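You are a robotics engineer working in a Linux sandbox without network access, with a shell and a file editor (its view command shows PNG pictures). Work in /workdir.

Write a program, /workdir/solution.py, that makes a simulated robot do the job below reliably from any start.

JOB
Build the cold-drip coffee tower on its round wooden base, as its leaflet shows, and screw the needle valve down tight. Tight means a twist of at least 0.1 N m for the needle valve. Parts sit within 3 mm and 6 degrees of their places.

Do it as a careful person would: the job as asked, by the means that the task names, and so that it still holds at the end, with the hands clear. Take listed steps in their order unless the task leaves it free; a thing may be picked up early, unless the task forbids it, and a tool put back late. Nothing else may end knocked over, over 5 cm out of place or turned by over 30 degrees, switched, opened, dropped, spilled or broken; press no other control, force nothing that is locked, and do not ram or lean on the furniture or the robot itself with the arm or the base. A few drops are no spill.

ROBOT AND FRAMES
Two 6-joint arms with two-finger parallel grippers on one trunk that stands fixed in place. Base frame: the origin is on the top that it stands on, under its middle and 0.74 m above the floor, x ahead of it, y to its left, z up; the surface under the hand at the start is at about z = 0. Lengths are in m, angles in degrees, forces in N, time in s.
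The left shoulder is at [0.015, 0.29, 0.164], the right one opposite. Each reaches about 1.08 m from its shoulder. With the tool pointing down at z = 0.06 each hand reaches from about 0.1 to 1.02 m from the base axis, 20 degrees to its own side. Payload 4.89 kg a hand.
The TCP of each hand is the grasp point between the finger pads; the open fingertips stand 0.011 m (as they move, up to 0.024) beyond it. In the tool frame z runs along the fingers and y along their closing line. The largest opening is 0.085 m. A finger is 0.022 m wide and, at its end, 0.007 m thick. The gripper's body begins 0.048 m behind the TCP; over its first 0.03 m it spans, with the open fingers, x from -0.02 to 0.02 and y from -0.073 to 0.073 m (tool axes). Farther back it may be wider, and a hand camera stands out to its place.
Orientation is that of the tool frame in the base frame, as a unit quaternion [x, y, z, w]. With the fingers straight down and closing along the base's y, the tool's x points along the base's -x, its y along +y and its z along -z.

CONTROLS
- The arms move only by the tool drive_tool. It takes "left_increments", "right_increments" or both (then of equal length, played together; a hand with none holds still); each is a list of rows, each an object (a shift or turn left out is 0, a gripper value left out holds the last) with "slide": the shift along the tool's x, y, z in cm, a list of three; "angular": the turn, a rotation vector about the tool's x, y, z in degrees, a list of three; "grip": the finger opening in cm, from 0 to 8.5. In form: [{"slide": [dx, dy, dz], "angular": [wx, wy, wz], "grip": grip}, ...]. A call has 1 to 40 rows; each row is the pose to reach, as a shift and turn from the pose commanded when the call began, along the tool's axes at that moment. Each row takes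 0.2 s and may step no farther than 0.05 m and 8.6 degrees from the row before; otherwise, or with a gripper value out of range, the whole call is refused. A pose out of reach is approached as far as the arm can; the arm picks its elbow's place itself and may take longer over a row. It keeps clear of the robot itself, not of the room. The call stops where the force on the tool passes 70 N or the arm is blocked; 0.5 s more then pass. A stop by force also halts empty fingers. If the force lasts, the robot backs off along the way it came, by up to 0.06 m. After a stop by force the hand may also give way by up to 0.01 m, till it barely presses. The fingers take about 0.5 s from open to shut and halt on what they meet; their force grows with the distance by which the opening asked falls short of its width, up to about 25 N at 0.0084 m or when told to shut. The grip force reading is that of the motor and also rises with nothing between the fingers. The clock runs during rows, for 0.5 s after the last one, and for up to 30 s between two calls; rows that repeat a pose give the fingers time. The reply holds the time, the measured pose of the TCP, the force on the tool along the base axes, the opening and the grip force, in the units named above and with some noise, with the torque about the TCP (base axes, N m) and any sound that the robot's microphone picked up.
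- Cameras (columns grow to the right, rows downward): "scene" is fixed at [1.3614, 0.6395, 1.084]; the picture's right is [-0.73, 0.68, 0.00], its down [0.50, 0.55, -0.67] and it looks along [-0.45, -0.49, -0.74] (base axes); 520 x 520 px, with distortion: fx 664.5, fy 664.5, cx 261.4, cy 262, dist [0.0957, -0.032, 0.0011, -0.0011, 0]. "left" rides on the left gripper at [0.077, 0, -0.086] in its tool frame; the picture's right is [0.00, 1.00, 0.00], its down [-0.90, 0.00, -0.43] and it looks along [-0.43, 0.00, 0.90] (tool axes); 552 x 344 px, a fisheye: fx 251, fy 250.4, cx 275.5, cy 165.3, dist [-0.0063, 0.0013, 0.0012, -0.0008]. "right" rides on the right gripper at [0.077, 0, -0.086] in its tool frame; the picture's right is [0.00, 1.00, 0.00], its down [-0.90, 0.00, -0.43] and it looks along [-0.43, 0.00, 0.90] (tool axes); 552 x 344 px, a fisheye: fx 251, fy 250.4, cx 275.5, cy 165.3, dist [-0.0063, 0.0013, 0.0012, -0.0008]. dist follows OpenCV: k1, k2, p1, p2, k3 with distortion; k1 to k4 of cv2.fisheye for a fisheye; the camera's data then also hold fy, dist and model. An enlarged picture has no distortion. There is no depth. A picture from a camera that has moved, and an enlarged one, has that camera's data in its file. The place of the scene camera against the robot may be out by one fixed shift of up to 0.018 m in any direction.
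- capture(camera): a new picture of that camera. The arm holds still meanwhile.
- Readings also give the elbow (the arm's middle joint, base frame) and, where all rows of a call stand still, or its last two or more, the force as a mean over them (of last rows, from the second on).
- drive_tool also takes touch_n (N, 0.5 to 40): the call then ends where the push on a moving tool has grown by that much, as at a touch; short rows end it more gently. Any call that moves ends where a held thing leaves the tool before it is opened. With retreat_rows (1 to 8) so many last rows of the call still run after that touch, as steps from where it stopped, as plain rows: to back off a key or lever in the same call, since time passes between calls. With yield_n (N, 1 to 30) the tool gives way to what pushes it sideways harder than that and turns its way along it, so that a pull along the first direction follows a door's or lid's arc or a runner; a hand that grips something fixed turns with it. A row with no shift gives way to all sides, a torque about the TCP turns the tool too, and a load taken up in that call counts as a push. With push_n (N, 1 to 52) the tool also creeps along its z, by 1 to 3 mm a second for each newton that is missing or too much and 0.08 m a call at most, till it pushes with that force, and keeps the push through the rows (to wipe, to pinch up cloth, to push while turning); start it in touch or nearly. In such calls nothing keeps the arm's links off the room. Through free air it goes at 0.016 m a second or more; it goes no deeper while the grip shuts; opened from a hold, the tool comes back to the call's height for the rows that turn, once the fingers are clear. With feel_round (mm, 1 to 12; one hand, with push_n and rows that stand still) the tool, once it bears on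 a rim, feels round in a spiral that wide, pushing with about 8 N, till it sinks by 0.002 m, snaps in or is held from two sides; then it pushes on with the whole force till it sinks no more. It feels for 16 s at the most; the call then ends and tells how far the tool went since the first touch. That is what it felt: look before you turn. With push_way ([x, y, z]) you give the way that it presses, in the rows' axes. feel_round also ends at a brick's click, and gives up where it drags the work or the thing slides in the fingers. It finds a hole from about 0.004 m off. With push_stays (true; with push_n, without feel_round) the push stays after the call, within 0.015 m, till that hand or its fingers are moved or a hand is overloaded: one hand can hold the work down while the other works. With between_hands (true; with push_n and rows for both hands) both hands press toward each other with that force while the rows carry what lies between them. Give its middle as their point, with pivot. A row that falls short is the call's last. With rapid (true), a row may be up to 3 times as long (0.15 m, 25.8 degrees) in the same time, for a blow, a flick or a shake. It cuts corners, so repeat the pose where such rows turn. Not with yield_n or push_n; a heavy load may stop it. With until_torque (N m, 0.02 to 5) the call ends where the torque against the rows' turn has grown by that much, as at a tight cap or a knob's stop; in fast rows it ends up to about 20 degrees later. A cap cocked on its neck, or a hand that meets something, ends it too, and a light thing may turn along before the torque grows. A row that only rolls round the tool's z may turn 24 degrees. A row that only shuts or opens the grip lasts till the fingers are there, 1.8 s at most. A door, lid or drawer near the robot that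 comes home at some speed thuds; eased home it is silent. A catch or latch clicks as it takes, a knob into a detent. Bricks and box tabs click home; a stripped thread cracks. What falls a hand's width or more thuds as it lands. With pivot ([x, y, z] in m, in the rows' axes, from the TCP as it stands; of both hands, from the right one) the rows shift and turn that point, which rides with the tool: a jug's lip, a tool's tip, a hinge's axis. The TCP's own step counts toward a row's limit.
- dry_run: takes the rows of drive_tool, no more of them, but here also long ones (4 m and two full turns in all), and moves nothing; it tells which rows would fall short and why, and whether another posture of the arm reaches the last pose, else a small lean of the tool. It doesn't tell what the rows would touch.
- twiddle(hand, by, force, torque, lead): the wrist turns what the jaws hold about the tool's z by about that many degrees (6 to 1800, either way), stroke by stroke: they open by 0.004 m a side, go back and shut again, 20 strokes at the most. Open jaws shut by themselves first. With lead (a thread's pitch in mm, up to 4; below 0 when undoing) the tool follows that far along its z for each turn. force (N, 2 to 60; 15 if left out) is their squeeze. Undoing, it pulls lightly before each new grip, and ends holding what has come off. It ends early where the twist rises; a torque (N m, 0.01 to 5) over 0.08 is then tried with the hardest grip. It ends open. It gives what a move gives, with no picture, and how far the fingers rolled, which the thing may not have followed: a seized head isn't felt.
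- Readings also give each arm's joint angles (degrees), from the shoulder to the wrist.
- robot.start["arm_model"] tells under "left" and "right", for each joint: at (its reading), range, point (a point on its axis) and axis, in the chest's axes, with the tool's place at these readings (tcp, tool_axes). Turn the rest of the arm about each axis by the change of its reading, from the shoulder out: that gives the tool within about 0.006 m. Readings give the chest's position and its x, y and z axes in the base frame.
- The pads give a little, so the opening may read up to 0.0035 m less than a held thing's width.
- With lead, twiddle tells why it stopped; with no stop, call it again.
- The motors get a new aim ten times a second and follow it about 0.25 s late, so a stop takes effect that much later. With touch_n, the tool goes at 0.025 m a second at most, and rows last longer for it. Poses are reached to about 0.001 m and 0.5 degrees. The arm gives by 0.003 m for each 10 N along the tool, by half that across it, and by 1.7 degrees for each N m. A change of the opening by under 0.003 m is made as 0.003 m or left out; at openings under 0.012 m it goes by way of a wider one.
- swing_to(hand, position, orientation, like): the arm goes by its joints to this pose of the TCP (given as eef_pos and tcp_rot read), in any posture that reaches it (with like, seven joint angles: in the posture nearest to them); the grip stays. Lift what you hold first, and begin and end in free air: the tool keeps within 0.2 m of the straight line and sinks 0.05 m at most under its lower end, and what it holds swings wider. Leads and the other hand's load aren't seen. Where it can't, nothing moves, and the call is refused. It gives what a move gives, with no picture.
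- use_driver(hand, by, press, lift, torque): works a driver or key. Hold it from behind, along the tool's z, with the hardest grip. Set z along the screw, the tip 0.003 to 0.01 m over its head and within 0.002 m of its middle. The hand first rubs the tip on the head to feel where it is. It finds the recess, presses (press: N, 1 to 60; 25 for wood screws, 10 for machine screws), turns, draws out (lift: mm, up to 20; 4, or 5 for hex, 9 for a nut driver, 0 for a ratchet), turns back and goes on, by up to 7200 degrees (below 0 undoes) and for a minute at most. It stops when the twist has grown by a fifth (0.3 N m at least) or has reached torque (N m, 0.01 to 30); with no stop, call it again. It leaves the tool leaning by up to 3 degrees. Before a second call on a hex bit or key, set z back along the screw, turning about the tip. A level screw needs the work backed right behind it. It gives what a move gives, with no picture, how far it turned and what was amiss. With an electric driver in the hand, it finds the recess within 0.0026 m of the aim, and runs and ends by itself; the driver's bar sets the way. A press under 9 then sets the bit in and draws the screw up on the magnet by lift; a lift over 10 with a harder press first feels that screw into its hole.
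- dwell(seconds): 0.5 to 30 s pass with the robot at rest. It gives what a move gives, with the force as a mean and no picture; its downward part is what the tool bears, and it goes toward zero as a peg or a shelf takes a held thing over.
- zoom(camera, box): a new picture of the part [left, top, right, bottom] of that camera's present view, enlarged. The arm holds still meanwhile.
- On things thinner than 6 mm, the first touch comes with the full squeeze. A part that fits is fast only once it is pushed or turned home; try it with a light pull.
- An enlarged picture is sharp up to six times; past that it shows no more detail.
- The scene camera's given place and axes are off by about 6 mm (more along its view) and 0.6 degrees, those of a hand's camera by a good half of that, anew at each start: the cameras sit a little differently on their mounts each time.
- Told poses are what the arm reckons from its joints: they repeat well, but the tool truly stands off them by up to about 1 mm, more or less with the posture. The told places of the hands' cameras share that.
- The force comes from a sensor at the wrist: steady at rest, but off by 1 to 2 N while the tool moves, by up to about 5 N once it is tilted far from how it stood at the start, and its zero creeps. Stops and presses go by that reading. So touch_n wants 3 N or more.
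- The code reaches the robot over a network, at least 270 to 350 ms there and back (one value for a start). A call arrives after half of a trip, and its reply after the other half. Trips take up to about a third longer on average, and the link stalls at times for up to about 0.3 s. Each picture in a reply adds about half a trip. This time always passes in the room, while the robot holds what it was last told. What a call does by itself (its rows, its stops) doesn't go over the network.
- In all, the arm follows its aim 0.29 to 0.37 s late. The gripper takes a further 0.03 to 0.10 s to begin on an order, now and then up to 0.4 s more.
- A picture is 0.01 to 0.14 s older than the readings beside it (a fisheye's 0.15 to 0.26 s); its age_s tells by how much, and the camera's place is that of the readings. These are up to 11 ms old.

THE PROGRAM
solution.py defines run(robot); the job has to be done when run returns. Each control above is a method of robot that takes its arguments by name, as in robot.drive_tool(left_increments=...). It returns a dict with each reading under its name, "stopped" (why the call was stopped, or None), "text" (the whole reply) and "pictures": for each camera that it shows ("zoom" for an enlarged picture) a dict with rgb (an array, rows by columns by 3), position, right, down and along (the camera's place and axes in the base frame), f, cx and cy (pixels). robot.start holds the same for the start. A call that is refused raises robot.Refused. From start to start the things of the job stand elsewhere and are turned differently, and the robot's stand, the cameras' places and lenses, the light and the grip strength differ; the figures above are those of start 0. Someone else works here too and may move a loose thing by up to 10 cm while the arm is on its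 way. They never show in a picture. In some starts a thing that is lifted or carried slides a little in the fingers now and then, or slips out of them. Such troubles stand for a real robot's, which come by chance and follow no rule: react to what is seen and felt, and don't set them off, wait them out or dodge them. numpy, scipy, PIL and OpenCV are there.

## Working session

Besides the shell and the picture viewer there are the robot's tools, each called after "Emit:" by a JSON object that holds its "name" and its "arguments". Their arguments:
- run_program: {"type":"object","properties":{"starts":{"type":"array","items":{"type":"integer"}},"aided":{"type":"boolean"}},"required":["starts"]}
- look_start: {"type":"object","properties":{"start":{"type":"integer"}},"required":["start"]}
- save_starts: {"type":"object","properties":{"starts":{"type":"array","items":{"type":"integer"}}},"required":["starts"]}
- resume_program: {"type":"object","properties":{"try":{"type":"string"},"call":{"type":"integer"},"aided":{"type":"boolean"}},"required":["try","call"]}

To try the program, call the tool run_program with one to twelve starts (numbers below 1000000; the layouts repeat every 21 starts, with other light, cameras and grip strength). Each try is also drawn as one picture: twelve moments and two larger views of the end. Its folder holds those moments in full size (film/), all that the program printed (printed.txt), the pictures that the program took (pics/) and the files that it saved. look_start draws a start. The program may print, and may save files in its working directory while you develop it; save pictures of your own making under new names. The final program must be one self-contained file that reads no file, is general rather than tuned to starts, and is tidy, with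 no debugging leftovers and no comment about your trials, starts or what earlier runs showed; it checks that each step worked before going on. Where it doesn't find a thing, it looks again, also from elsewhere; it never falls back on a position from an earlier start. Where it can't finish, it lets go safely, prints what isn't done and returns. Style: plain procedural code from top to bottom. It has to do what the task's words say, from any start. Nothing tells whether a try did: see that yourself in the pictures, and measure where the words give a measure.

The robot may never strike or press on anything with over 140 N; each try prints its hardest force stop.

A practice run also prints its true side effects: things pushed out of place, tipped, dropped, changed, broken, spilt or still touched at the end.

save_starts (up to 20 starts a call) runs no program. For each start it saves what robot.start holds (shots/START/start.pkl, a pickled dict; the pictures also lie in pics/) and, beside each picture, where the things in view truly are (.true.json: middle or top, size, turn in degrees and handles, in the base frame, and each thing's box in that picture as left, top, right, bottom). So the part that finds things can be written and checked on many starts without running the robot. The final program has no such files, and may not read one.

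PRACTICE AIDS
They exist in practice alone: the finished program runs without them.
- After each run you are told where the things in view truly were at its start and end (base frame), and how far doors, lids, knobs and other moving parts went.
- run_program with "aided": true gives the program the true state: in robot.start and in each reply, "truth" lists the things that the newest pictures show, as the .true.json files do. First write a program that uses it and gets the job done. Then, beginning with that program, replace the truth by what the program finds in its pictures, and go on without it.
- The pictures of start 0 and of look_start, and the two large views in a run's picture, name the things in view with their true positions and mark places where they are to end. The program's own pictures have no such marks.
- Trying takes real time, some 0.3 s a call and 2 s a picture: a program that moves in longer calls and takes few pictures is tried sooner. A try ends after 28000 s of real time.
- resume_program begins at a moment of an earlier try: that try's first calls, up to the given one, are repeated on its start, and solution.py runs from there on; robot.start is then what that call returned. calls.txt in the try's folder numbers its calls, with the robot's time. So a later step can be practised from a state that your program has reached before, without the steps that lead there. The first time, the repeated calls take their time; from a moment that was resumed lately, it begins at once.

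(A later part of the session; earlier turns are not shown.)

```bash
cd /workdir && cat src/d_room.py src/e_move.py
```

```text
# ---------------------------------------------------------------- keeping clear

ARMS_APART = 0.005
JOINT_WEIGHTS = np.array([1.0, 1.0, 0.7, 0.4, 0.4, 0.2])


def turned(angle):
    """The turn about the vertical by so many degrees."""
    return Rotation.from_euler("z", angle, degrees=True).as_matrix()


def hypot(a, b):
    return np.sqrt(a * a + b * b)


def own_places(thing, points):
    """The x, y and z of points in a thing's own frame."""
    turned_back = np.float32(thing["axes"].T) @ np.float32(points).reshape(-1, 3).T
    return (turned_back - np.float32(thing["foot"] @ thing["axes"])[:, None]).reshape(3, *points.shape[:-1])


def leaflet_gap(leaflet, points):
    """Distance to the wedge that a standing leaflet and its props fill."""
    x, y, z = own_places(leaflet, points)
    z, across = z - (LEAFLET_HEIGHT + 0.006), np.inf
    for foot in (LEAFLET_LEAN, LEAFLET_LEAN - LEAFLET_FOOT):
        out, down = np.float32([foot, -LEAFLET_HEIGHT] / hypot(foot, LEAFLET_HEIGHT))
        along = np.maximum(x * out + z * down, 0)
        across = np.minimum(across, hypot(x - along * out, z - along * down))
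    depth = -z / LEAFLET_HEIGHT
    outside = (x > depth * LEAFLET_LEAN) | (x < depth * (LEAFLET_LEAN - LEAFLET_FOOT))
    return hypot(outside * across, np.maximum(abs(y) - RADIUS["leaflet"], 0))


def thing_gap(thing, points):
    """Distance to a part, or to a block such as the rack."""
    x, y, z = own_places(thing, points)
    if "block" in thing:
        beyond = np.array([abs(v) - float(size) / 2 for v, size in zip((x, y, z - float(thing["block"][2]) / 2), thing["block"])])
        return np.sqrt((beyond.clip(0)**2).sum(0)) + np.minimum(beyond.max(0), 0)
    table = DISTANCES[thing["kind"]]
    r, z = hypot(x, y) * 2000, z * 2000 + 20
    column, row = np.minimum(r, table.shape[1] - 1), np.clip(z, 0, table.shape[0] - 1)
    return table.take(np.int32(row + 0.5) * table.shape[1] + np.int32(column + 0.5)) + hypot(r - column, z - row) * (0.8 / 2000)


def held_balls(kind, foot, axes):
    """Points (as balls of no radius) on the outside of a part that has this pose in the tool frame."""
    profile, points = np.array(PROFILES[kind]) * MM, []
    for a, b in zip(profile, profile[1:]):
        if b[1] > a[1] + 0.003 or a[1] == b[1] == 0:
            for r, z in np.linspace(b, a, 1 if a[1] == b[1] else 2 + int((b[1] - a[1]) / 0.022)):
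                around = np.linspace(0, 2 * np.pi, int(np.clip(r / 0.002, 5, 24)), endpoint=False)
                points.append(np.c_[r * np.cos(around), r * np.sin(around), z + 0 * around])
    points = np.vstack(points) @ axes.T + foot
    return np.c_[points, np.zeros(len(points))]


def balls_gap(things, points, radii):
    """For each pose, the least distance from its balls to the things that are anywhere near."""
    least, points, radii = np.full(len(points), 1.0), np.float32(points), np.float32(radii)
    spots = np.ascontiguousarray(points[:, ::3].transpose(1, 0, 2))
    low, high = spots.min(0) - radii.max() - 0.045, spots.max(0) + radii.max() + 0.045
    for thing in things:
        size = np.array(thing["block"]) if "block" in thing else np.array([2 * RADIUS[thing["kind"]]] * 2 + [HEIGHT[thing["kind"]]])
        middle, half = thing["foot"] + thing["axes"][:, 2] * size[2] / 2, abs(thing["axes"]) @ size / 2
        near = np.flatnonzero(((middle + half > low) & (middle - half < high)).all(1))
        if len(near):
            gap = leaflet_gap if thing.get("kind") == "leaflet" else thing_gap
            least[near] = np.minimum(least[near], (gap(thing, points[near]) - radii).min(1))
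    return least


def is_held(job, thing):
    return any(thing is held for held in job["held"].values())


def parking(hand):
    """The pose in which a hand is out of the other's way."""
    return np.array([0.42, 0.62 * SIDE[hand], 0.46]), tool_axes(0, 0)


def body_of(hand, q, balls):
    """For each posture, the middles and radii of the balls round an arm's links and then round its hand."""
    p, axes, links, radii = arm_at(hand, q)
    return np.concatenate([links, p[:, None] + balls[:, :3] @ axes.transpose(0, 2, 1)], 1), np.r_[radii, balls[:, 3]]


def gap_between(ours, theirs, stride=1):
    """The distance from each of our bodies to the first of theirs."""
    a, b = np.float32(ours[0][:, ::stride]), np.float32(theirs[0][0, ::stride])
    apart = np.sqrt(abs((a**2).sum(-1)[..., None] - 2 * a @ b.T + (b**2).sum(1)))
    return ((apart - np.float32(theirs[1][::stride])).min(2) - ours[1][::stride]).min(1)


def clearances(job, hand, q, balls, skip=(), parked=True):
    """For each posture: the arm's and the hand's distance to everything, and the hand's to the table."""
    body = body_of(hand, q, balls)
    links, radii, tool = body[0][:, :-len(balls)], body[1][:-len(balls)], body[0][:, -len(balls):]
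    things = [t for t in job["things"] + job["blocks"] + job["fences"] if not (is_held(job, t) or t.get("lost") or any(t is s for s in skip))]
    arm = np.min([balls_gap(things, links[:, 24:], radii[24:]), balls_gap(job["leaflets"], links, radii), (links[..., 2] - radii).min(1)], 0)
    near = np.minimum(balls_gap(things, tool, balls[:, 3]), balls_gap(job["leaflets"], tool[:, ::3], balls[::3, 3]) - 0.005)
    other = OTHER[hand]
    theirs = body_of(other, joints_for(other, *parking(other)) if parked else posture(job, other), hand_balls(job, other))
    arm = np.minimum(arm, gap_between(body, theirs, 5) - 0.05 if parked else gap_between(body, theirs) - ARMS_APART)
    return arm, near, (tool[..., 2] - balls[:, 3]).min(1)


def hand_balls(job, hand, opening=None):
    """Balls round the hand and what it holds."""
    balls = gripper_balls(job["now"][hand + "_grip_width"] if opening is None else opening)
    held = job["held"][hand]
    return balls if held is None else np.vstack([balls, held_balls(held["kind"], *held["in_hand"])])


def posture(job, hand):
    return np.delete(np.array(job["now"][hand + "_joint angles"], float), 2)


def between(a, b, step=2.0):
    """Postures along the straight way from one to another."""
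    count = int(np.max(abs(b - a) * [1.5, 1.5, 1, 0.6, 0.6, 0.25]) / step) + 2
    return a + (b - a) * np.linspace(0, 1, count)[:, None]


def shortest_way(nodes, is_clear):
    """A way from the first posture to the second over clear steps between near ones, or None."""
    cost = np.linalg.norm((nodes[:, None] - nodes) * JOINT_WEIGHTS, axis=-1) + 1
    near = cost <= np.sort(cost, 1)[:, min(12, len(nodes) - 1), None]
    cost, passed = cost * (near | near.T), set()
    for _ in range(150):
        before, way = dijkstra(cost, indices=1, return_predecessors=True)[1], [0]
        if before[0] < 0:
            return None
        while way[-1] != 1:
            way.append(before[way[-1]])
        for a, b in zip(way, way[1:]):
            if (a, b) not in passed and not is_clear(nodes[a], nodes[b]):
                cost[a, b] = cost[b, a] = 0
                break
            passed.add((a, b))
        else:
            route = [0]
            while route[-1] != 1:
                ahead = way[way.index(route[-1]) + 1:]
                route.append(next(k for k in ahead[::-1] if k == ahead[0] or is_clear(nodes[route[-1]], nodes[k])))
            return list(nodes[route])
    return None


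def find_route(job, hand, goal, balls):
    """Postures to pass through on a clear way to the goal, or None. The margin grows with the distance from both ends."""
    ends, random = np.array([posture(job, hand), goal]), np.random.default_rng(0)
    at_ends = np.min(clearances(job, hand, ends, balls, parked=False), 0)

    def spare(q):
        away = np.linalg.norm((q[:, None] - ends) * JOINT_WEIGHTS, axis=-1)
        needed = np.minimum(margin, (at_ends - 0.002 + margin / 20 * away).min(1))
        return np.min(clearances(job, hand, q, balls, parked=False), 0) - needed

    def is_clear(a, b):
        return spare(between(a, b)).min() >= 0

    for margin, spread in ((0.03, 0.7), (0.03, 1.5), (0.02, 1.0), (0.012, 0.7), (0.012, 2.0)) if at_ends[1] > -0.003 else ():
        if is_clear(*ends):
            return list(ends)
        share = np.r_[random.uniform(0, 1, 120), np.arange(100) % 2][:, None]
        sizes = spread * np.r_[np.ones(120), np.geomspace(0.08, 1, 100)][:, None]
        nodes = ends[0] + share * (goal - ends[0]) + sizes * random.normal([0, -14, 0, -8, 0, 0], [4, 8, 10, 14, 7, 20], (220, 6))
        nodes = np.clip(nodes, JOINT_LIMITS[:, 0] + [1, 1, 4, 1, 8, 1], JOINT_LIMITS[:, 1] - [1, 1, 1, 1, 8, 1])
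        route = shortest_way(np.vstack([ends, nodes[spare(nodes) > 0.002]]), is_clear)
        if route is not None:
            return route
    return None

# ---------------------------------------------------------------- moving

def ask(job, control, **arguments):
    """Call one of the robot's controls, keep its readings, and follow what the hands hold."""
    try:
        reply = getattr(job["robot"], control)(**arguments)
    except job["robot"].Refused as refusal:
        raise Trouble(f"the robot has refused a call: {refusal}")
    job["now"].update({k: v for k, v in reply.items() if k.startswith(("left_", "right_", "time"))})
    for hand, held in job["held"].items():
        if held is not None:
            p, axes = tcp(job, hand)
            held["foot"], held["axes"] = p + axes @ held["in_hand"][0], axes @ held["in_hand"][1]
            if job["now"][hand + "_grip_width"] < 0.6 * GRIPS[held["kind"]][0] * MM or "left the tool" in (reply["stopped"] or ""):
                held["lost"], job["held"][hand], job["aim"][hand] = True, None, (p, axes)
                raise Trouble(f"the {held['kind']} has slipped out of the fingers")
    return reply


def tcp(job, hand):
    """The measured place and axes of a hand."""
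    now = job["now"]
    return np.array(now[hand + "_eef_pos"]), Rotation.from_quat(now[hand + "_tcp_rot"]).as_matrix()


def angle_between(a, b):
    """The angle (degrees) between two orientations."""
    return np.degrees(np.arccos(np.clip((np.sum(a * b, (-2, -1)) - 1) / 2, -1, 1)))


def play(job, hand, poses, grip=None, **options):
    """Drive through TCP poses, one row each; ends early where the robot stops."""
    for first in range(0, len(poses), 40):
        p0, axes0 = job["aim"][hand]
        rows = [{"slide": (100 * (p - p0) @ axes0).tolist(),
                 "angular": Rotation.from_matrix(axes0.T @ axes).as_rotvec(degrees=True).tolist()}
                for p, axes in poses[first:first + 40]]
        if grip is not None:
            rows[0]["grip"] = float(np.clip(100 * grip, 0, 8.5))
        reply = ask(job, "drive_tool", **{hand + "_increments": rows}, **options)
        job["aim"][hand] = poses[first:first + 40][-1]
        if "out of reach" in reply["text"]:
            reply["stopped"] = reply["stopped"] or "out of reach"
        if reply["stopped"] or "push_n" in options or "yield_n" in options:
            job["aim"][hand] = tcp(job, hand)
            if reply["stopped"]:
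                break
    return reply


def straight(start, goal, step=0.03):
    """TCP poses along a straight line, the start left out."""
    (p0, axes0), (p1, axes1) = start, goal
    turn = Rotation.from_matrix(axes0.T @ axes1).as_rotvec()
    count = int(max(np.linalg.norm(p1 - p0) / step, np.degrees(np.linalg.norm(turn)) / 7) + 0.999) or 1
    return [(p0 + (p1 - p0) * t, axes0 @ Rotation.from_rotvec(turn * t).as_matrix()) for t in np.arange(1, count + 1) / count]


def slide(job, hand, p, axes=None, step=0.03, rest=0, **options):
    """Move the TCP in a straight line."""
    poses = straight(job["aim"][hand], (np.array(p, float), job["aim"][hand][1] if axes is None else axes), step)
    return play(job, hand, poses + poses[-1:] * rest, **options)


def set_grip(job, hand, opening):
    return play(job, hand, [job["aim"][hand]], grip=opening)


def travel(job, hand, p, axes, grip=None):
    """Take a hand to a pose by a way that is clear of everything known."""
    goal, job["goal"] = joints_for(hand, p, axes)[0], (hand, p, axes)
    balls = hand_balls(job, hand)
    if grip is not None:
        balls = np.vstack([balls, gripper_balls(grip)])
    route = None if np.isnan(goal).any() else find_route(job, hand, goal, balls)
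    if route is None:
        raise Trouble(f"no clear way for the {hand} hand")
    q = np.vstack([between(a, b, 0.1) for a, b in zip(route, route[1:])])
    places, turns = arm_at(hand, q)[:2]
    length = np.r_[0, np.cumsum(np.maximum(np.linalg.norm(np.diff(places, axis=0), axis=1) / 0.042,
                                           angle_between(turns[1:], turns[:-1]) / 7.4))]
    count = int(length[-1]) + 2
    pace = np.cumsum(np.r_[0.6, np.ones(count - 2), 0.4])
    picks = np.searchsorted(length, pace / pace[-1] * length[-1])[:-1]
    reply = play(job, hand, [(places[k], turns[k]) for k in picks] + [(np.array(p, float), axes)] * 2, grip=grip)
    if reply["stopped"]:
        raise Trouble(f"the {hand} arm was stopped on its way")
    job["aim"][hand] = tcp(job, hand)
```

```bash
cd /workdir && cat src/f_sight.py src/g_look.py
```

```text
# ---------------------------------------------------------------- seeing

CAMERA_AXES = np.array([[0.0, 1.0, 0.0], [-0.902, 0.0, -0.4317], [-0.4317, 0.0, 0.902]]).T
SLOPE_UNITS = 64


def develop(shot, hand=None, pose=None, opening=None):
    """A picture with its camera and its colour gradients."""
    smooth = cv2.GaussianBlur(shot["rgb"].astype(np.float32), (0, 0), 1.0)
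    picture = {"rgb": np.uint8(smooth + 0.5), "hand": hand, "tool": pose, "opening": opening, "f": shot["f"], "centre": np.array([shot["cx"], shot["cy"]]),
               "told": (np.array(shot["position"]), np.array([shot["right"], shot["down"], shot["along"]]).T),
               "slopes": [np.int16(cv2.Sobel(smooth, -1, *way) * SLOPE_UNITS / 8) for way in ((1, 0), (0, 1))]}
    picture["eye"], picture["axes"] = picture["told"]
    return picture


def remount(picture, mount):
    """Correct a picture's camera by a shift and a turn in the camera's own axes."""
    eye, axes = picture["told"]
    picture["eye"], picture["axes"] = eye + axes @ mount[:3], axes @ Rotation.from_rotvec(mount[3:]).as_matrix()


def pixels(picture, points):
    seen = (points - picture["eye"]) @ picture["axes"]
    return picture["f"] * seen[..., :2] / np.maximum(seen[..., 2:], 0.01) + picture["centre"]


def in_frame(picture, uv, margin=3):
    (height, width), u, v = picture["rgb"].shape[:2], uv[..., 0], uv[..., 1]
    return (u > margin) & (v > margin) & (u < width - margin - 1) & (v < height - margin - 1)


def on_level(picture, uv, height):
    """Where the rays through these pixels meet a level plane."""
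    rays = np.concatenate([(uv - picture["centre"]) / picture["f"], np.ones_like(uv[..., :1])], -1) @ picture["axes"].T
    return picture["eye"] + rays * (height - picture["eye"][2]) / np.minimum(rays[..., 2:], -0.1)


def sample(image, uv):
    """An image's values at a table of pixel places."""
    return np.float32(cv2.remap(image, uv.astype(np.float32), None, cv2.INTER_LINEAR, borderMode=cv2.BORDER_REPLICATE))


def leaflet_outline(spacing):
    """Points and directions along the border of a leaflet's face."""
    corners = np.array([[0, -1, 1], [0, 1, 1], [1, 1, 0], [1, -1, 0]]) * [LEAFLET_LEAN, RADIUS["leaflet"], LEAFLET_HEIGHT]
    count = int(0.3 / spacing)
    sides = np.repeat(np.roll(corners, -1, 0) - corners, count, 0)
    points = np.repeat(corners, count, 0) + sides * np.tile(np.linspace(0.03, 0.97, count), 4)[:, None]
    return points, sides / np.linalg.norm(sides, axis=1)[:, None]


def outline(thing, eye, spacing):
    """Points and directions along a thing's edges as seen from the eye, all in the thing's own frame."""
    kind = thing["kind"]
    if kind == "leaflet":
        return leaflet_outline(spacing)
    profile, points, ways = np.array(PROFILES[kind]) * MM, [], []
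    rises, off_axis, bearing = np.roll(profile, -1, 0) - profile, max(np.hypot(*eye[:2]), 1e-6), np.arctan2(eye[1], eye[0])

    def circle(r):
        return np.linspace(0, 2 * np.pi, int(np.clip(2 * np.pi * np.sqrt(r * 0.012) / spacing, 6, 200)), endpoint=False)

    def add_arc(x, y, r, z, a):
        points.append(np.c_[x + r * np.cos(a), y + r * np.sin(a), z + 0 * a])
        ways.append(np.c_[-np.sin(a), np.cos(a), 0 * a])

    for x, y, _ in HOLES if thing.get("holes") else []:
        add_arc(x, y, HOLE_RADIUS, HEIGHT[kind] - 0.0007, circle(HOLE_RADIUS))
    for k, ((r, z), before, after) in enumerate(zip(profile, np.roll(rises, 1, 0), rises)):
        if r == 0:
            continue
        a = circle(r)
        facing = [rise[1] * (off_axis * np.cos(a - bearing) - r) > rise[0] * (eye[2] - z) for rise in (before, after)]
        if k in CREASES[kind]:
            add_arc(0, 0, r, z, a)
        elif before[0] * after[1] > before[1] * after[0]:
            add_arc(0, 0, r, z, a[facing[0] != facing[1]])
        cosine = (r + after[0] / after[1] * (eye[2] - z)) / off_axis if after[1] > 0.002 else 1
        if abs(cosine) < 1:
            count = int(np.hypot(*after) * off_axis / np.linalg.norm(eye) / spacing + 0.5)
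            radii, heights = ((r, z) + after * (np.arange(count)[:, None] + 0.5) / max(count, 1)).T
            for a in bearing + np.arccos(cosine) * np.array([-1, 1]):
                points.append(np.c_[radii * np.cos(a), radii * np.sin(a), heights])
                ways.append(np.tile([after[0] * np.cos(a), after[0] * np.sin(a), after[1]] / np.hypot(*after), (count, 1)))
    points, ways = np.vstack(points), np.vstack(ways)
    toward = (eye - points) / np.linalg.norm(eye - points, axis=1)[:, None]
    rays = points[:, None] + toward[:, None] * np.geomspace(0.0015, 0.11, 28)[:, None]
    shown = thing_gap({"kind": kind, "foot": np.zeros(3), "axes": np.eye(3)}, rays).min(1) > -0.0006
    return points[shown], ways[shown]


def hidden(picture, points, others):
    """Which points lie behind the camera's own hand or behind other things."""
    toward = picture["eye"] - points
    toward /= np.linalg.norm(toward, axis=1)[:, None]
    behind = np.zeros(len(points), bool)
    if picture["hand"]:
        balls = gripper_balls(picture["opening"])
        balls = balls[(balls[:, 2] > -0.085) & (balls[:, 3] > 0)]
        middles = (balls[:, :3] @ picture["tool"][1].T + picture["tool"][0])[None] - points[:, None]
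        along = np.maximum(np.einsum("nki,ni->nk", middles, toward), 0)
        behind = (np.linalg.norm(middles - along[..., None] * toward[:, None], axis=-1) < balls[:, 3] + 0.001).any(1)
    for other in others:
        height, radius = (other["block"][2], np.hypot(*other["block"][:2]) / 2) if "block" in other else (HEIGHT[other["kind"]], RADIUS[other["kind"]])
        middle, size = other["foot"] + other["axes"][:, 2] * height / 2, np.hypot(radius, height / 2)
        along = ((middle - points) * toward).sum(1)
        near = (np.linalg.norm(middle - points - along[:, None] * toward, axis=1) < size) & (along > -size) & ~behind
        if near.any():
            steps = np.maximum(along[near, None] + np.linspace(-size, size, 48), 0.002)
            behind[near] = thing_gap(other, points[near, None] + steps[..., None] * toward[near, None]).min(1) < 0.0002
    return behind


def seen_edges(picture, thing, others=(), count=6.0):
    """The points of a part's edges that show in a picture (in the part's frame), their pixels and their normals."""
    spacing = count * np.linalg.norm(picture["eye"] - thing["foot"]) / picture["f"]
    own, ways = outline(thing, (picture["eye"] - thing["foot"]) @ thing["axes"], max(min(spacing, RADIUS[thing["kind"]] / 6), 0.0008))
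    points = own @ thing["axes"].T + thing["foot"]
    uv = pixels(picture, points)
    along = pixels(picture, points + 0.0005 * ways @ thing["axes"].T) - uv
    shown = in_frame(picture, uv) & ~hidden(picture, points, others)
    normals = along[:, ::-1] * [1, -1] / np.maximum(np.linalg.norm(along, axis=1), 1e-9)[:, None]
    return own[shown], uv[shown], normals[shown], shown.mean()


def edge_strengths(picture, uv, normals, reach):
    """How clearly an edge crosses each normal at each pixel along it, and by what fraction of a pixel it lies off."""
    places = uv[:, None] + normals[:, None] * np.arange(-reach - 1, reach + 2)[:, None]
    sideways = 1.5 * normals[:, None, ::-1] * [1, -1]
    du, dv = (sum(sample(slope, places + k * sideways) for k in (-1, 0, 1)) / (3 * SLOPE_UNITS) for slope in picture["slopes"])
    nu, nv = normals[:, 0, None, None], normals[:, 1, None, None]
    across, along = np.linalg.norm(du * nu + dv * nv, axis=-1), np.linalg.norm(du * nv - dv * nu, axis=-1)
    before, here, after = across[:, :-2], across[:, 1:-1], across[:, 2:]
    clear = np.maximum(here - 1.5 * along[:, 1:-1], 0) * (here > before) * (here >= after)
    return clear**2 / (clear**2 + 3.0**2) * (0.7 + 0.3 * clear / (clear + 15)), 0.5 * (after - before) / np.maximum(2 * here - before - after, 1e-6)


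def middle_of(thing):
    return thing["foot"] + thing["axes"][:, 2] * HEIGHT[thing["kind"]] / 2


def shifted(thing, change):
    """A part moved by a shift and by a turn about its middle."""
    half = np.array([0, 0, HEIGHT[thing["kind"]] / 2])
    axes = Rotation.from_rotvec(change[3:]).as_matrix() @ thing["axes"]
    return {**thing, "foot": thing["foot"] + thing["axes"] @ half + change[:3] - axes @ half, "axes": axes}


def fit(picture, thing, freedom, others=()):
    """The pose in which a part's edges agree best with a picture. The rows of freedom are its likely changes of pose.
    The result also tells the share of the edges that agree and the share that is in view."""
    random, state, width = np.random.default_rng(0), np.zeros(len(freedom)), 1.0
    near = max(1.2, 0.0004 * picture["f"] / np.linalg.norm(picture["eye"] - middle_of(thing)))
    for search in (True, True, False, False):
        guess = shifted(thing, state @ freedom)
        own, uv, normals, in_view = seen_edges(picture, guess, others)
        if len(uv) < 12:
            return {**thing, "agree": 0.0, "in_view": 0.0, "matches": None}
        moved = [shifted(thing, (state + 0.01 * unit) @ freedom) for unit in np.eye(len(freedom))]
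        slopes = np.array([((pixels(picture, own @ m["axes"].T + m["foot"]) - uv) * normals).sum(1) / 0.01 for m in moved])
        sway = np.sqrt((slopes**2).sum(0).mean())
        reach = int(np.clip(4 * sway * width, 5, 90)) if search else int(3.5 * near)
        strengths, fractions = edge_strengths(picture, uv, normals, reach)
        rows, steps = np.arange(len(uv)), np.arange(-reach, reach + 1)
        if search:
            change, spread = np.zeros(len(state)), np.eye(len(state)) * (1.3 * width)**2
            for blur in np.geomspace(max(0.2 * sway * width, near), near, 5):
                bell = -0.5 * (np.arange(-int(1.5 * blur), int(1.5 * blur) + 1)[None] / blur)**2
                table = np.pad(ndimage.grey_dilation(strengths, structure=bell, mode="constant").clip(0), ((0, 0), (1, 1)))
                tries = np.vstack([change, random.multivariate_normal(change, spread, 1500)])
                columns = np.clip((tries @ slopes + reach + 1.5).astype(int), 0, 2 * reach + 2)
                merit = table[rows, columns].mean(1) - 0.004 * ((state + tries)**2).sum(1)
                best = tries[np.argsort(-merit)[:40]]
                change, spread = best[0], 1.5 * (best - best[0]).T @ (best - best[0]) / 40
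            state, width = state + change, max(0.25, np.sqrt(np.trace(spread)))
        else:
            nearest = (strengths * np.exp(-0.5 * (steps / near / 1.25)**2)).argmax(1)
            offsets, trust = steps[nearest] + fractions[rows, nearest].clip(-0.5, 0.5), strengths[rows, nearest]
            change = np.zeros(len(state))
            for _ in range(4):
                weights = trust * np.exp(-0.5 * ((offsets - change @ slopes) / near)**2)
                change = np.linalg.solve(slopes * weights @ slopes.T + 6 * np.eye(len(state)), slopes * weights @ offsets - 6 * state)
            state = state + change
    matches = (own, uv + normals * offsets[:, None], normals, weights)
    return {**shifted(thing, state @ freedom), "agree": weights.mean(), "in_view": in_view, "matches": matches}


def loose(flat=0.0, up=0.0, tilt=0.0, spin=0.0):
    """Freedom to shift (mm) and to turn (degrees) in the base frame."""
    amounts = np.array([flat * MM, flat * MM, up * MM, *np.radians([tilt, tilt, spin])])
    return np.diag(amounts)[amounts > 0]


def edge_maps(picture, blur):
    """For eight directions: how near each pixel lies to a clear edge with that normal, in hundredths."""
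    du, dv = np.float32(picture["slopes"]) / SLOPE_UNITS
    a, b = (du * du - dv * dv).sum(-1), 2 * (du * dv).sum(-1)
    size, angle = np.hypot(a, b), np.arctan2(b, a) / 2
    grid, step = np.stack(np.meshgrid(*map(np.arange, size.shape[::-1])), -1), np.stack([np.cos(angle), np.sin(angle)], -1)
    clear = size / (size + 3.0**2) * (size >= sample(size, grid + step)) * (size >= sample(size, grid - step))
    maps = []
    for k in range(8):
        fitting = (clear * np.maximum(np.cos(2 * angle - k * np.pi / 4), 0)**2).astype(np.float32)
        spread = [share * cv2.dilate(fitting, cv2.getStructuringElement(cv2.MORPH_ELLIPSE, (2 * round(far * blur) + 1,) * 2))
                  for far, share in ((0.5, 1.0), (1.0, 0.65), (1.5, 0.3))]
        spread = np.max(spread, 0)
        maps.append(np.pad(spread - 0.7 * cv2.blur(spread, (int(12 * blur),) * 2), 1, constant_values=0.1))
    return np.int8(np.round(100 * np.array(maps)))


def scan(picture, model, places, step):
    """How well a part's edges would agree with a picture at each of many places of its foot."""
    if "maps" not in picture:
        picture["maps"] = edge_maps(picture, step * picture["f"] / np.linalg.norm(picture["eye"] - places.mean(0)))
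    scores, limits = np.zeros(len(places)), np.array(picture["maps"].shape[:0:-1]) - 1
    _, tiles = np.unique((places[:, :2] // max(0.07, RADIUS[model["kind"]])) @ [1, 100], return_inverse=True)
    for tile in range(tiles.max(initial=-1) + 1):
        members = np.flatnonzero(tiles == tile)
        middle = places[members].mean(0)
        points, ways = outline(model, (picture["eye"] - middle) @ model["axes"], RADIUS[model["kind"]]**0.5 / 40)
        keep = np.linspace(0, len(points) - 1, min(len(points), 48)).astype(int)
        points, ways = points[keep] @ model["axes"].T, ways[keep] @ model["axes"].T
        along = pixels(picture, middle + points + 0.0005 * ways) - pixels(picture, middle + points)
        bins = np.round(np.arctan2(along[:, 1], along[:, 0]) / np.pi * 8 + 4).astype(int) % 8
        feet, points = (np.float32(v @ picture["axes"]).T for v in (places[members] - picture["eye"], points))
        scale = np.float32(picture["f"]) / (feet[2, :, None] + points[2])
        u, v = (((feet[k, :, None] + points[k]) * scale + float(picture["centre"][k] + 1.5)).clip(0, int(limits[k])).astype(np.int32) for k in (0, 1))
        scores[members] = picture["maps"][bins, v, u].mean(1) / 100
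    return scores


def peaks(places, scores, apart, count):
    """The best places, no two of them close together."""
    found, scores = [], scores.copy()
    while len(found) < count and scores.max(initial=0) > 0.15:
        found.append(scores.argmax())
        scores[np.linalg.norm(places - places[found[-1]], axis=1) < apart] = 0
    return found


def look(job, hand, target, radius):
    """An enlarged picture from a hand's camera, round a point."""
    lens, (p, axes) = job["robot"].start["pictures"][hand], tcp(job, hand)
    seen = (target - p - axes @ CAMERA_IN_TOOL) @ axes @ CAMERA_AXES
    off_axis = np.hypot(*seen[:2]) + 1e-9
    middle = lens["f"] * np.arctan2(off_axis, seen[2]) * seen[:2] / off_axis + [lens["cx"], lens["cy"]]
    size = np.array(lens["rgb"].shape[1::-1])
    half = np.clip(lens["f"] * np.arctan(radius / np.linalg.norm(seen)), 40, [215, size[1] / 2])
    middle = np.clip(middle, half, size - half)
    reply = ask(job, "zoom", camera=hand, box=[*(middle - half).tolist(), *(middle + half).tolist()])
    picture = develop(reply["pictures"]["zoom"], hand, tcp(job, hand), job["now"][hand + "_grip_width"])
    remount(picture, job["mount"][hand])
    return picture
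```

```bash
cd /workdir && cat src/h_find.py src/j_survey.py
```

```text
# ---------------------------------------------------------------- finding things

WORK_AREA = np.array([[0.6, -0.62], [1.12, 0.78]])
STEP = 0.0025


def colour_at(picture, points):
    """The logarithms of brightness, red over green and green over blue, at a table of points."""
    uv = pixels(picture, points)
    red, green, blue = np.moveaxis(np.concatenate([sample(picture["rgb"], uv[k:k + 30000]) for k in range(0, len(uv), 30000)]) + 8, -1, 0)
    return np.log(np.stack([(red + green + blue) / 3, red / green, green / blue], -1))


def grid_over(area, step, height=0.0):
    x, y = np.meshgrid(np.arange(area[0][0], area[1][0], step), np.arange(area[0][1], area[1][1], step), indexing="ij")
    return np.stack([x, y, np.full(x.shape, height)], -1)


def table_colour(picture):
    """The colour of the table in a picture."""
    if "table" not in picture:
        ground = on_level(picture, grid_over([[0, 0], picture["rgb"].shape[1::-1]], 12)[..., :2], 0.0).reshape(-1, 3)
        inside = (ground[:, 0] > 0.67) & (ground[:, 0] < 1.02)
        colours = colour_at(picture, ground[inside if inside.sum() > 100 else slice(None), None])[:, 0]
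        greyness = abs(colours[:, 1:]).sum(1) + (colours[:, 0] < 4.2)
        picture["table"] = np.median(colours[greyness < max(0.25, np.percentile(greyness, 20))], 0)
    return picture["table"]


def has_colour(picture, model, places):
    """At which places of its foot a part's colour would be where the picture shows it."""
    (r, z), limits = COLOURS[model["kind"]]
    around = np.arange(7) * 2 * np.pi / 7
    spots = np.c_[r * np.cos(around), r * np.sin(around), z + 0 * around] * MM @ model["axes"].T
    colours = colour_at(picture, places[:, None] + spots) - table_colour(picture)
    return ((colours > np.array(limits)[:, 0]) & (colours < np.array(limits)[:, 1])).all(-1).sum(1) >= 4


def score_map(pictures, model, grid, step, slack=0):
    """For each place of a grid, how well the pictures that show it agree with the model standing there."""
    total, views = np.zeros(grid.shape[:2]), np.zeros(grid.shape[:2])
    for picture in pictures:
        places = grid[1::3, 1::3]
        rise = HEIGHT[model["kind"]] * model["axes"][:, 2]
        shown = in_frame(picture, pixels(picture, places + 0.2 * rise), 12) & in_frame(picture, pixels(picture, places + 0.9 * rise), 12)
        likely, scores = shown.copy(), np.zeros(total.shape)
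        if shown.any() and model["kind"] in COLOURS:
            likely[shown] = has_colour(picture, model, places[shown])
        shown, likely = (cv2.resize(np.uint8(m), total.shape[::-1], interpolation=cv2.INTER_NEAREST) > 0
                         for m in (shown, shown & ndimage.binary_dilation(likely)))
        if likely.any():
            scores[likely] = scan(picture, model, grid[likely], step).clip(0)
            total += (ndimage.maximum_filter(scores, 1 + 2 * slack) if slack else scores)**2
        views += shown
    return np.sqrt(total / (views + 0.3))


def hole_turn(picture, thing):
    """A ring or the base, turned so that its holes lie on the dark spots."""
    turns = np.arange(0, 120, 1.5)
    angles = np.radians(turns[:, None, None] + np.array([0, 120, 240])[:, None] + [0, 0, 0, -2.5, 2.5])
    out = np.array([0.051, 0.054, 0.057, 0.054, 0.054])
    points = np.stack([out * np.cos(angles), out * np.sin(angles), 0.02 + 0 * angles], -1).reshape(len(turns), -1, 3) + thing["foot"]
    brightness = colour_at(picture, points)[..., 0]
    brightness = np.where(in_frame(picture, pixels(picture, points)), brightness, np.median(brightness))
    return {**thing, "axes": turned(turns[brightness.mean(1).argmin()]), "holes": True}


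def fit_all(pictures, thing, freedom, others=(), shown=0.55):
    """A thing's fits in the pictures that show enough of it, best first."""
    found = []
    for picture in pictures:
        if in_frame(picture, pixels(picture, thing["foot"] + thing["axes"][:, 2] * HEIGHT[thing["kind"]] / 2), 15):
            found.append({**fit(picture, thing, freedom, others), "picture": picture})
    return sorted((f for f in found if f["in_view"] > shown), key=lambda f: -f["agree"] * f["in_view"])


def overlap(a, b):
    """How far two things reach into each other, seen from above."""
    return RADIUS[a["kind"]] + RADIUS[b["kind"]] - np.linalg.norm(middle_of(a)[:2] - middle_of(b)[:2])


def lying_axes(kind, heading):
    """The axes of a part that lies with its top toward the heading."""
    return Rotation.from_euler("ZY", [heading, 90 - LYING[kind][1]], degrees=True).as_matrix()


def rests(kind, fallen):
    """The ways in which a part can rest on the table, each as the height of its foot and its axes."""
    ways = [(0.0, np.eye(3))]
    if fallen and kind in LYING:
        ways += [(LYING[kind][0], lying_axes(kind, a)) for a in np.arange(90, 270 if kind == "post" else 450, 0.3 / HEIGHT[kind])]
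    return ways


def find_parts(pictures, wanted, area, known=(), slack=0, fallen=False):
    """Parts on the table, at most so many of each kind as are wanted."""
    grid, guesses, found = grid_over(area, STEP), [], []
    places = grid.reshape(-1, 3)
    for kind, count in wanted.items():
        ways = rests(kind, fallen)
        offsets = [[0, 0, height] - axes[:, 2] * [1, 1, 0] * HEIGHT[kind] / 2 for height, axes in ways]
        scores = np.array([score_map(pictures, {"kind": kind, "axes": axes}, grid + offset, STEP, slack).ravel() for (_, axes), offset in zip(ways, offsets)])
        for k in peaks(places, scores.max(0), max(RADIUS[kind], 0.016), count + 3):
            for way in {0, scores[:, k].argmax()}:
                guess = {"kind": kind, "foot": places[k] + offsets[way], "axes": ways[way][1]}
                fits = fit_all(pictures, guess, loose(1.5 + 1.5 * slack, 0.5 * slack, 0, 5 * (ways[way][0] > 0)), known)[:3]
                if fits and fits[0]["agree"] > LEAST[kind]:
                    guesses.append((np.mean([f["agree"] for f in fits]) + scores[way, k] - 2 * LEAST[kind], fits[0]))
    for _, guess in sorted(guesses, key=lambda g: -g[0]):
        if sum(t["kind"] == guess["kind"] for t in found) < wanted[guess["kind"]] and all(overlap(guess, t) < 0.005 + 0.003 * slack for t in [*found, *known]):
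            thing = {key: guess[key] for key in ("kind", "foot", "axes")}
            found.append(hole_turn(guess["picture"], thing) if thing["kind"] in ("base", "ring") else thing)
    return found


def find_rack(pictures, area):
    """The rack, and the posts and the needle that stand in it."""
    grid = grid_over(area, STEP)
    maps = {kind: score_map(pictures, {"kind": kind, "axes": np.eye(3)}, grid + [0, 0, z], STEP, 1) for kind, _, _, z in RACK_PLACES[-2:]}
    best = (0.0, None, None)
    for turn in np.arange(0, 360, 1.0):
        total = sum(np.roll(maps[kind], -np.round(turned(turn)[:2, :2] @ [x, y] / STEP).astype(int), (0, 1)) for kind, x, y, _ in RACK_PLACES)
        best = max(best, (total.max() / len(RACK_PLACES), turn, total.argmax()), key=lambda b: b[0])
    if best[0] < 0.27:
        return None, []
    rack = {"foot": grid.reshape(-1, 3)[best[2]], "axes": turned(best[1]), "block": RACK}
    return rack, [{"kind": kind, "foot": rack["foot"] + rack["axes"] @ place, "axes": np.eye(3)} for kind, *place in RACK_PLACES]


def calibrate(job, pictures, things, slack):
    """Correct both cameras' mounts and the things' places so that all pictures agree."""
    sights = [(k, f) for k, thing in enumerate(things) for f in
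              fit_all(pictures, thing, loose(slack, slack / 3, 0, 1.5 * ("holes" in thing)), [t for t in things + job["blocks"] if t is not thing])
              if f["agree"] > LEAST[thing["kind"]]]
    trust = np.r_[[0.004] * 3, [0.008] * 3]

    def misfit(x):
        for picture in pictures:
            remount(picture, x[:6] if picture["hand"] == "left" else x[6:12])
        errors = [x[:6] / trust, x[6:12] / trust, x[12:] / 0.05]
        for k, sight in sights:
            (own, uv, normals, weights), (dx, dy) = sight["matches"], x[12 + 2 * k:14 + 2 * k]
            points = own @ sight["axes"].T + things[k]["foot"] + [dx, dy, 0]
            errors.append(((pixels(sight["picture"], points) - uv) * normals).sum(1) * np.sqrt(weights * 40 / weights.sum()))
        return np.concatenate(errors)

    x = least_squares(misfit, np.r_[job["mount"]["left"], job["mount"]["right"], np.zeros(2 * len(things))], loss="soft_l1", x_scale=MM, ftol=1e-4).x
    misfit(x)
    job["mount"] = {"left": x[:6], "right": x[6:12]}
    for k, thing in enumerate(things):
        thing["foot"] = thing["foot"] + [*x[12 + 2 * k:14 + 2 * k], 0]


def find_leaflets(pictures):
    """The standing leaflets along the near side of the work area."""
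    grid, guesses, found = grid_over([[0.38, -0.95], [0.72, 1.05]], 0.005), [], []
    places = grid.reshape(-1, 3)
    for facings in (np.arange(-8, 9, 2), np.arange(172, 189, 2)):
        scores = np.array([score_map(pictures, {"kind": "leaflet", "axes": turned(a)}, grid, 0.005).ravel() for a in facings])
        for k in peaks(places, scores.max(0), 0.04, 12):
            guess = {"kind": "leaflet", "foot": places[k], "axes": turned(facings[scores[:, k].argmax()])}
            fits = fit_all(pictures, guess, loose(4, 0, 0, 1.5))
            if fits and fits[0]["agree"] > 0.3:
                guesses.append((sum(f["agree"] for f in fits) / (len(fits) + 0.3), fits[0]))
    for merit, best in sorted(guesses, key=lambda g: -g[0]):
        if merit > 0.25 and all(abs(best["foot"][1] - other["foot"][1]) > 0.38 for other in found):
            found.append({key: best[key] for key in ("kind", "foot", "axes")})
    return found


def find_fences(pictures, things):
    """Blocks over the other things on the table, on either side of the job's parts."""
    grid, fences = grid_over([[0.7, -1.0], [1.0, 1.1]], 0.005), []
    shown = np.array([in_frame(picture, pixels(picture, grid)) for picture in pictures])
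    strange = np.array([(abs(colour_at(picture, grid) - table_colour(picture)) > [0.4, 0.12, 0.15]).any(-1) for picture in pictures])
    taken = grid[0, ((strange & shown).sum(0) >= 0.6 * shown.sum(0)).sum(0) >= 3, 1]
    for side in (-1, 1):
        span = max(side * t["foot"][1] for t in things) + 0.1
        edge = min(side * taken[side * taken > span], default=span)
        fences.append({"foot": np.array([0.9, side * (edge + 0.3), 0]), "axes": np.eye(3), "block": (0.6, 0.6, 0.2)})
    return fences

# ---------------------------------------------------------------- the first look round

LEAFLETS = 4


def park(job, hand):
    """Take a hand out of the other's way."""
    if np.linalg.norm(tcp(job, hand)[0] - parking(hand)[0]) > 0.01:
        travel(job, hand, *parking(hand))


def look_round(job, offset):
    """Pictures of the work area, and higher ones of the leaflets, from a safe height."""
    job["blocks"] = [{"foot": np.array([0.8, 0, 0]), "axes": np.eye(3), "block": (0.8, 2.4, 0.27)}]
    low, high = [], []
    for hand, low_places, high_places in (("right", (-0.08, -0.2, -0.35), (-0.15, -0.45, -0.75)), ("left", (0.1, 0.3, 0.5), (0.75, 0.45, 0.15))):
        park(job, OTHER[hand])
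        for y, (x, heading, lean) in zip(np.add(low_places, offset * SIDE[hand]), ((0.76, -115, -12), (0.78, 0, 3), (0.77, 150, -12))):
            travel(job, hand, np.array([x, y, 0.37]), tool_axes(heading * SIDE[hand], lean), grip=0.085)
            low += [look(job, hand, np.array([ahead, y + aside, 0]), 0.16) for ahead in (0.75, 0.96) for aside in (-0.12, 0.12)]
        for y in high_places:
            travel(job, hand, np.array([0.55 - offset, y, 0.53]), tool_axes(0, -5))
            high.append(look(job, hand, np.array([0.55, y, 0.15]), 0.4))
    job["blocks"] = []
    return low, high


def make_out(job, low, high):
    """Find the parts and the leaflets in these pictures; tells the kinds of which parts are missing."""
    marks = find_parts(low, {kind: COUNTS[kind] for kind in ("base", "ring", "funnel", "filter", "lid", "chamber")}, WORK_AREA, slack=2)
    for slack in (5, 1.5):
        calibrate(job, low, marks, slack)
    rack, things = find_rack(low, WORK_AREA)
    if rack is None:
        return ["post", "needle"]
    job["blocks"] = [rack]
    things += find_parts(low, {kind: count for kind, count in COUNTS.items() if kind != "finial"}, WORK_AREA, things)
    things += find_parts(low, {"finial": COUNTS["finial"]}, WORK_AREA, things, fallen=True)
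    calibrate(job, low, things, 1.0)
    needle = things[len(RACK_PLACES) - 1]
    rack["foot"] = np.mean([post["foot"] - rack["axes"] @ place[1:] for post, place in zip(things, RACK_PLACES[:-1])], 0)
    needle["foot"] = rack["foot"] + rack["axes"] @ RACK_PLACES[-1][1:]
    socket = {"kind": "socket", "foot": needle["foot"] * [1, 1, 0] + RACK[2] * UP, "axes": np.eye(3)}
    needle["home"] = {**as_seat("needle", needle), "on": [socket]}
    for picture in high:
        remount(picture, job["mount"][picture["hand"]])
    job["things"], job["leaflets"], job["fences"] = things, find_leaflets(high), find_fences(low, things)
    return [kind for kind, count in COUNTS.items() if sum(t["kind"] == kind for t in things) < count]


def survey(job):
    """Look round, from other places again if need be, till all is found; gives the pictures of the work area."""
    for hand in SIDE:
        slide(job, hand, tcp(job, hand)[0] * [1, 1, 0] + 0.42 * UP)
    low, high = [], []
    for offset in (0.0, 0.06, 0.11):
        low, high = (new + old[:len(new)] for new, old in zip(look_round(job, offset), (low, high)))
        missing = make_out(job, low, high)
        note("survey", missing, len(job["leaflets"]))
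        if not missing and len(job["leaflets"]) >= LEAFLETS:
            break
    if missing:
        raise Trouble("parts cannot be found: " + ", ".join(missing))
    job["built"] = [t for t in job["things"] if t["kind"] == "base"]
    return low


def learn_mounts(job, pictures):
    """Close looks at the base from several sides show exactly how each camera sits."""
    base = job["built"][0]
    headings, leans = (a.ravel() for a in np.meshgrid(np.arange(0, 360, 10.0), np.arange(-60, 21, 5.0)))
    axes = tool_axes(headings, leans)
    places = base["foot"] + 0.085 * UP - 0.02 * axes[:, :, 0]
    for hand in ("left", "right"):
        park(job, OTHER[hand])
        merit = ease(job, hand, places, axes, 0.085, [0 * UP, -0.02 * UP]) - 0.006 * abs(leans + 10)
        chosen = []
        while len(chosen) < 3 and merit.max() > 0:
            chosen.append(merit.argmax())
            merit[angle_between(axes, axes[chosen[-1]]) < 85] = 0
        for k in sorted(chosen, key=lambda k: joints_for(hand, places[k], axes[k])[0, 5]):
            travel(job, hand, places[k], axes[k])
            pictures = pictures + [look(job, hand, middle_of(base), 0.085)]
    for slack in (1.5, 0.5):
        calibrate(job, pictures, job["things"], slack)
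```

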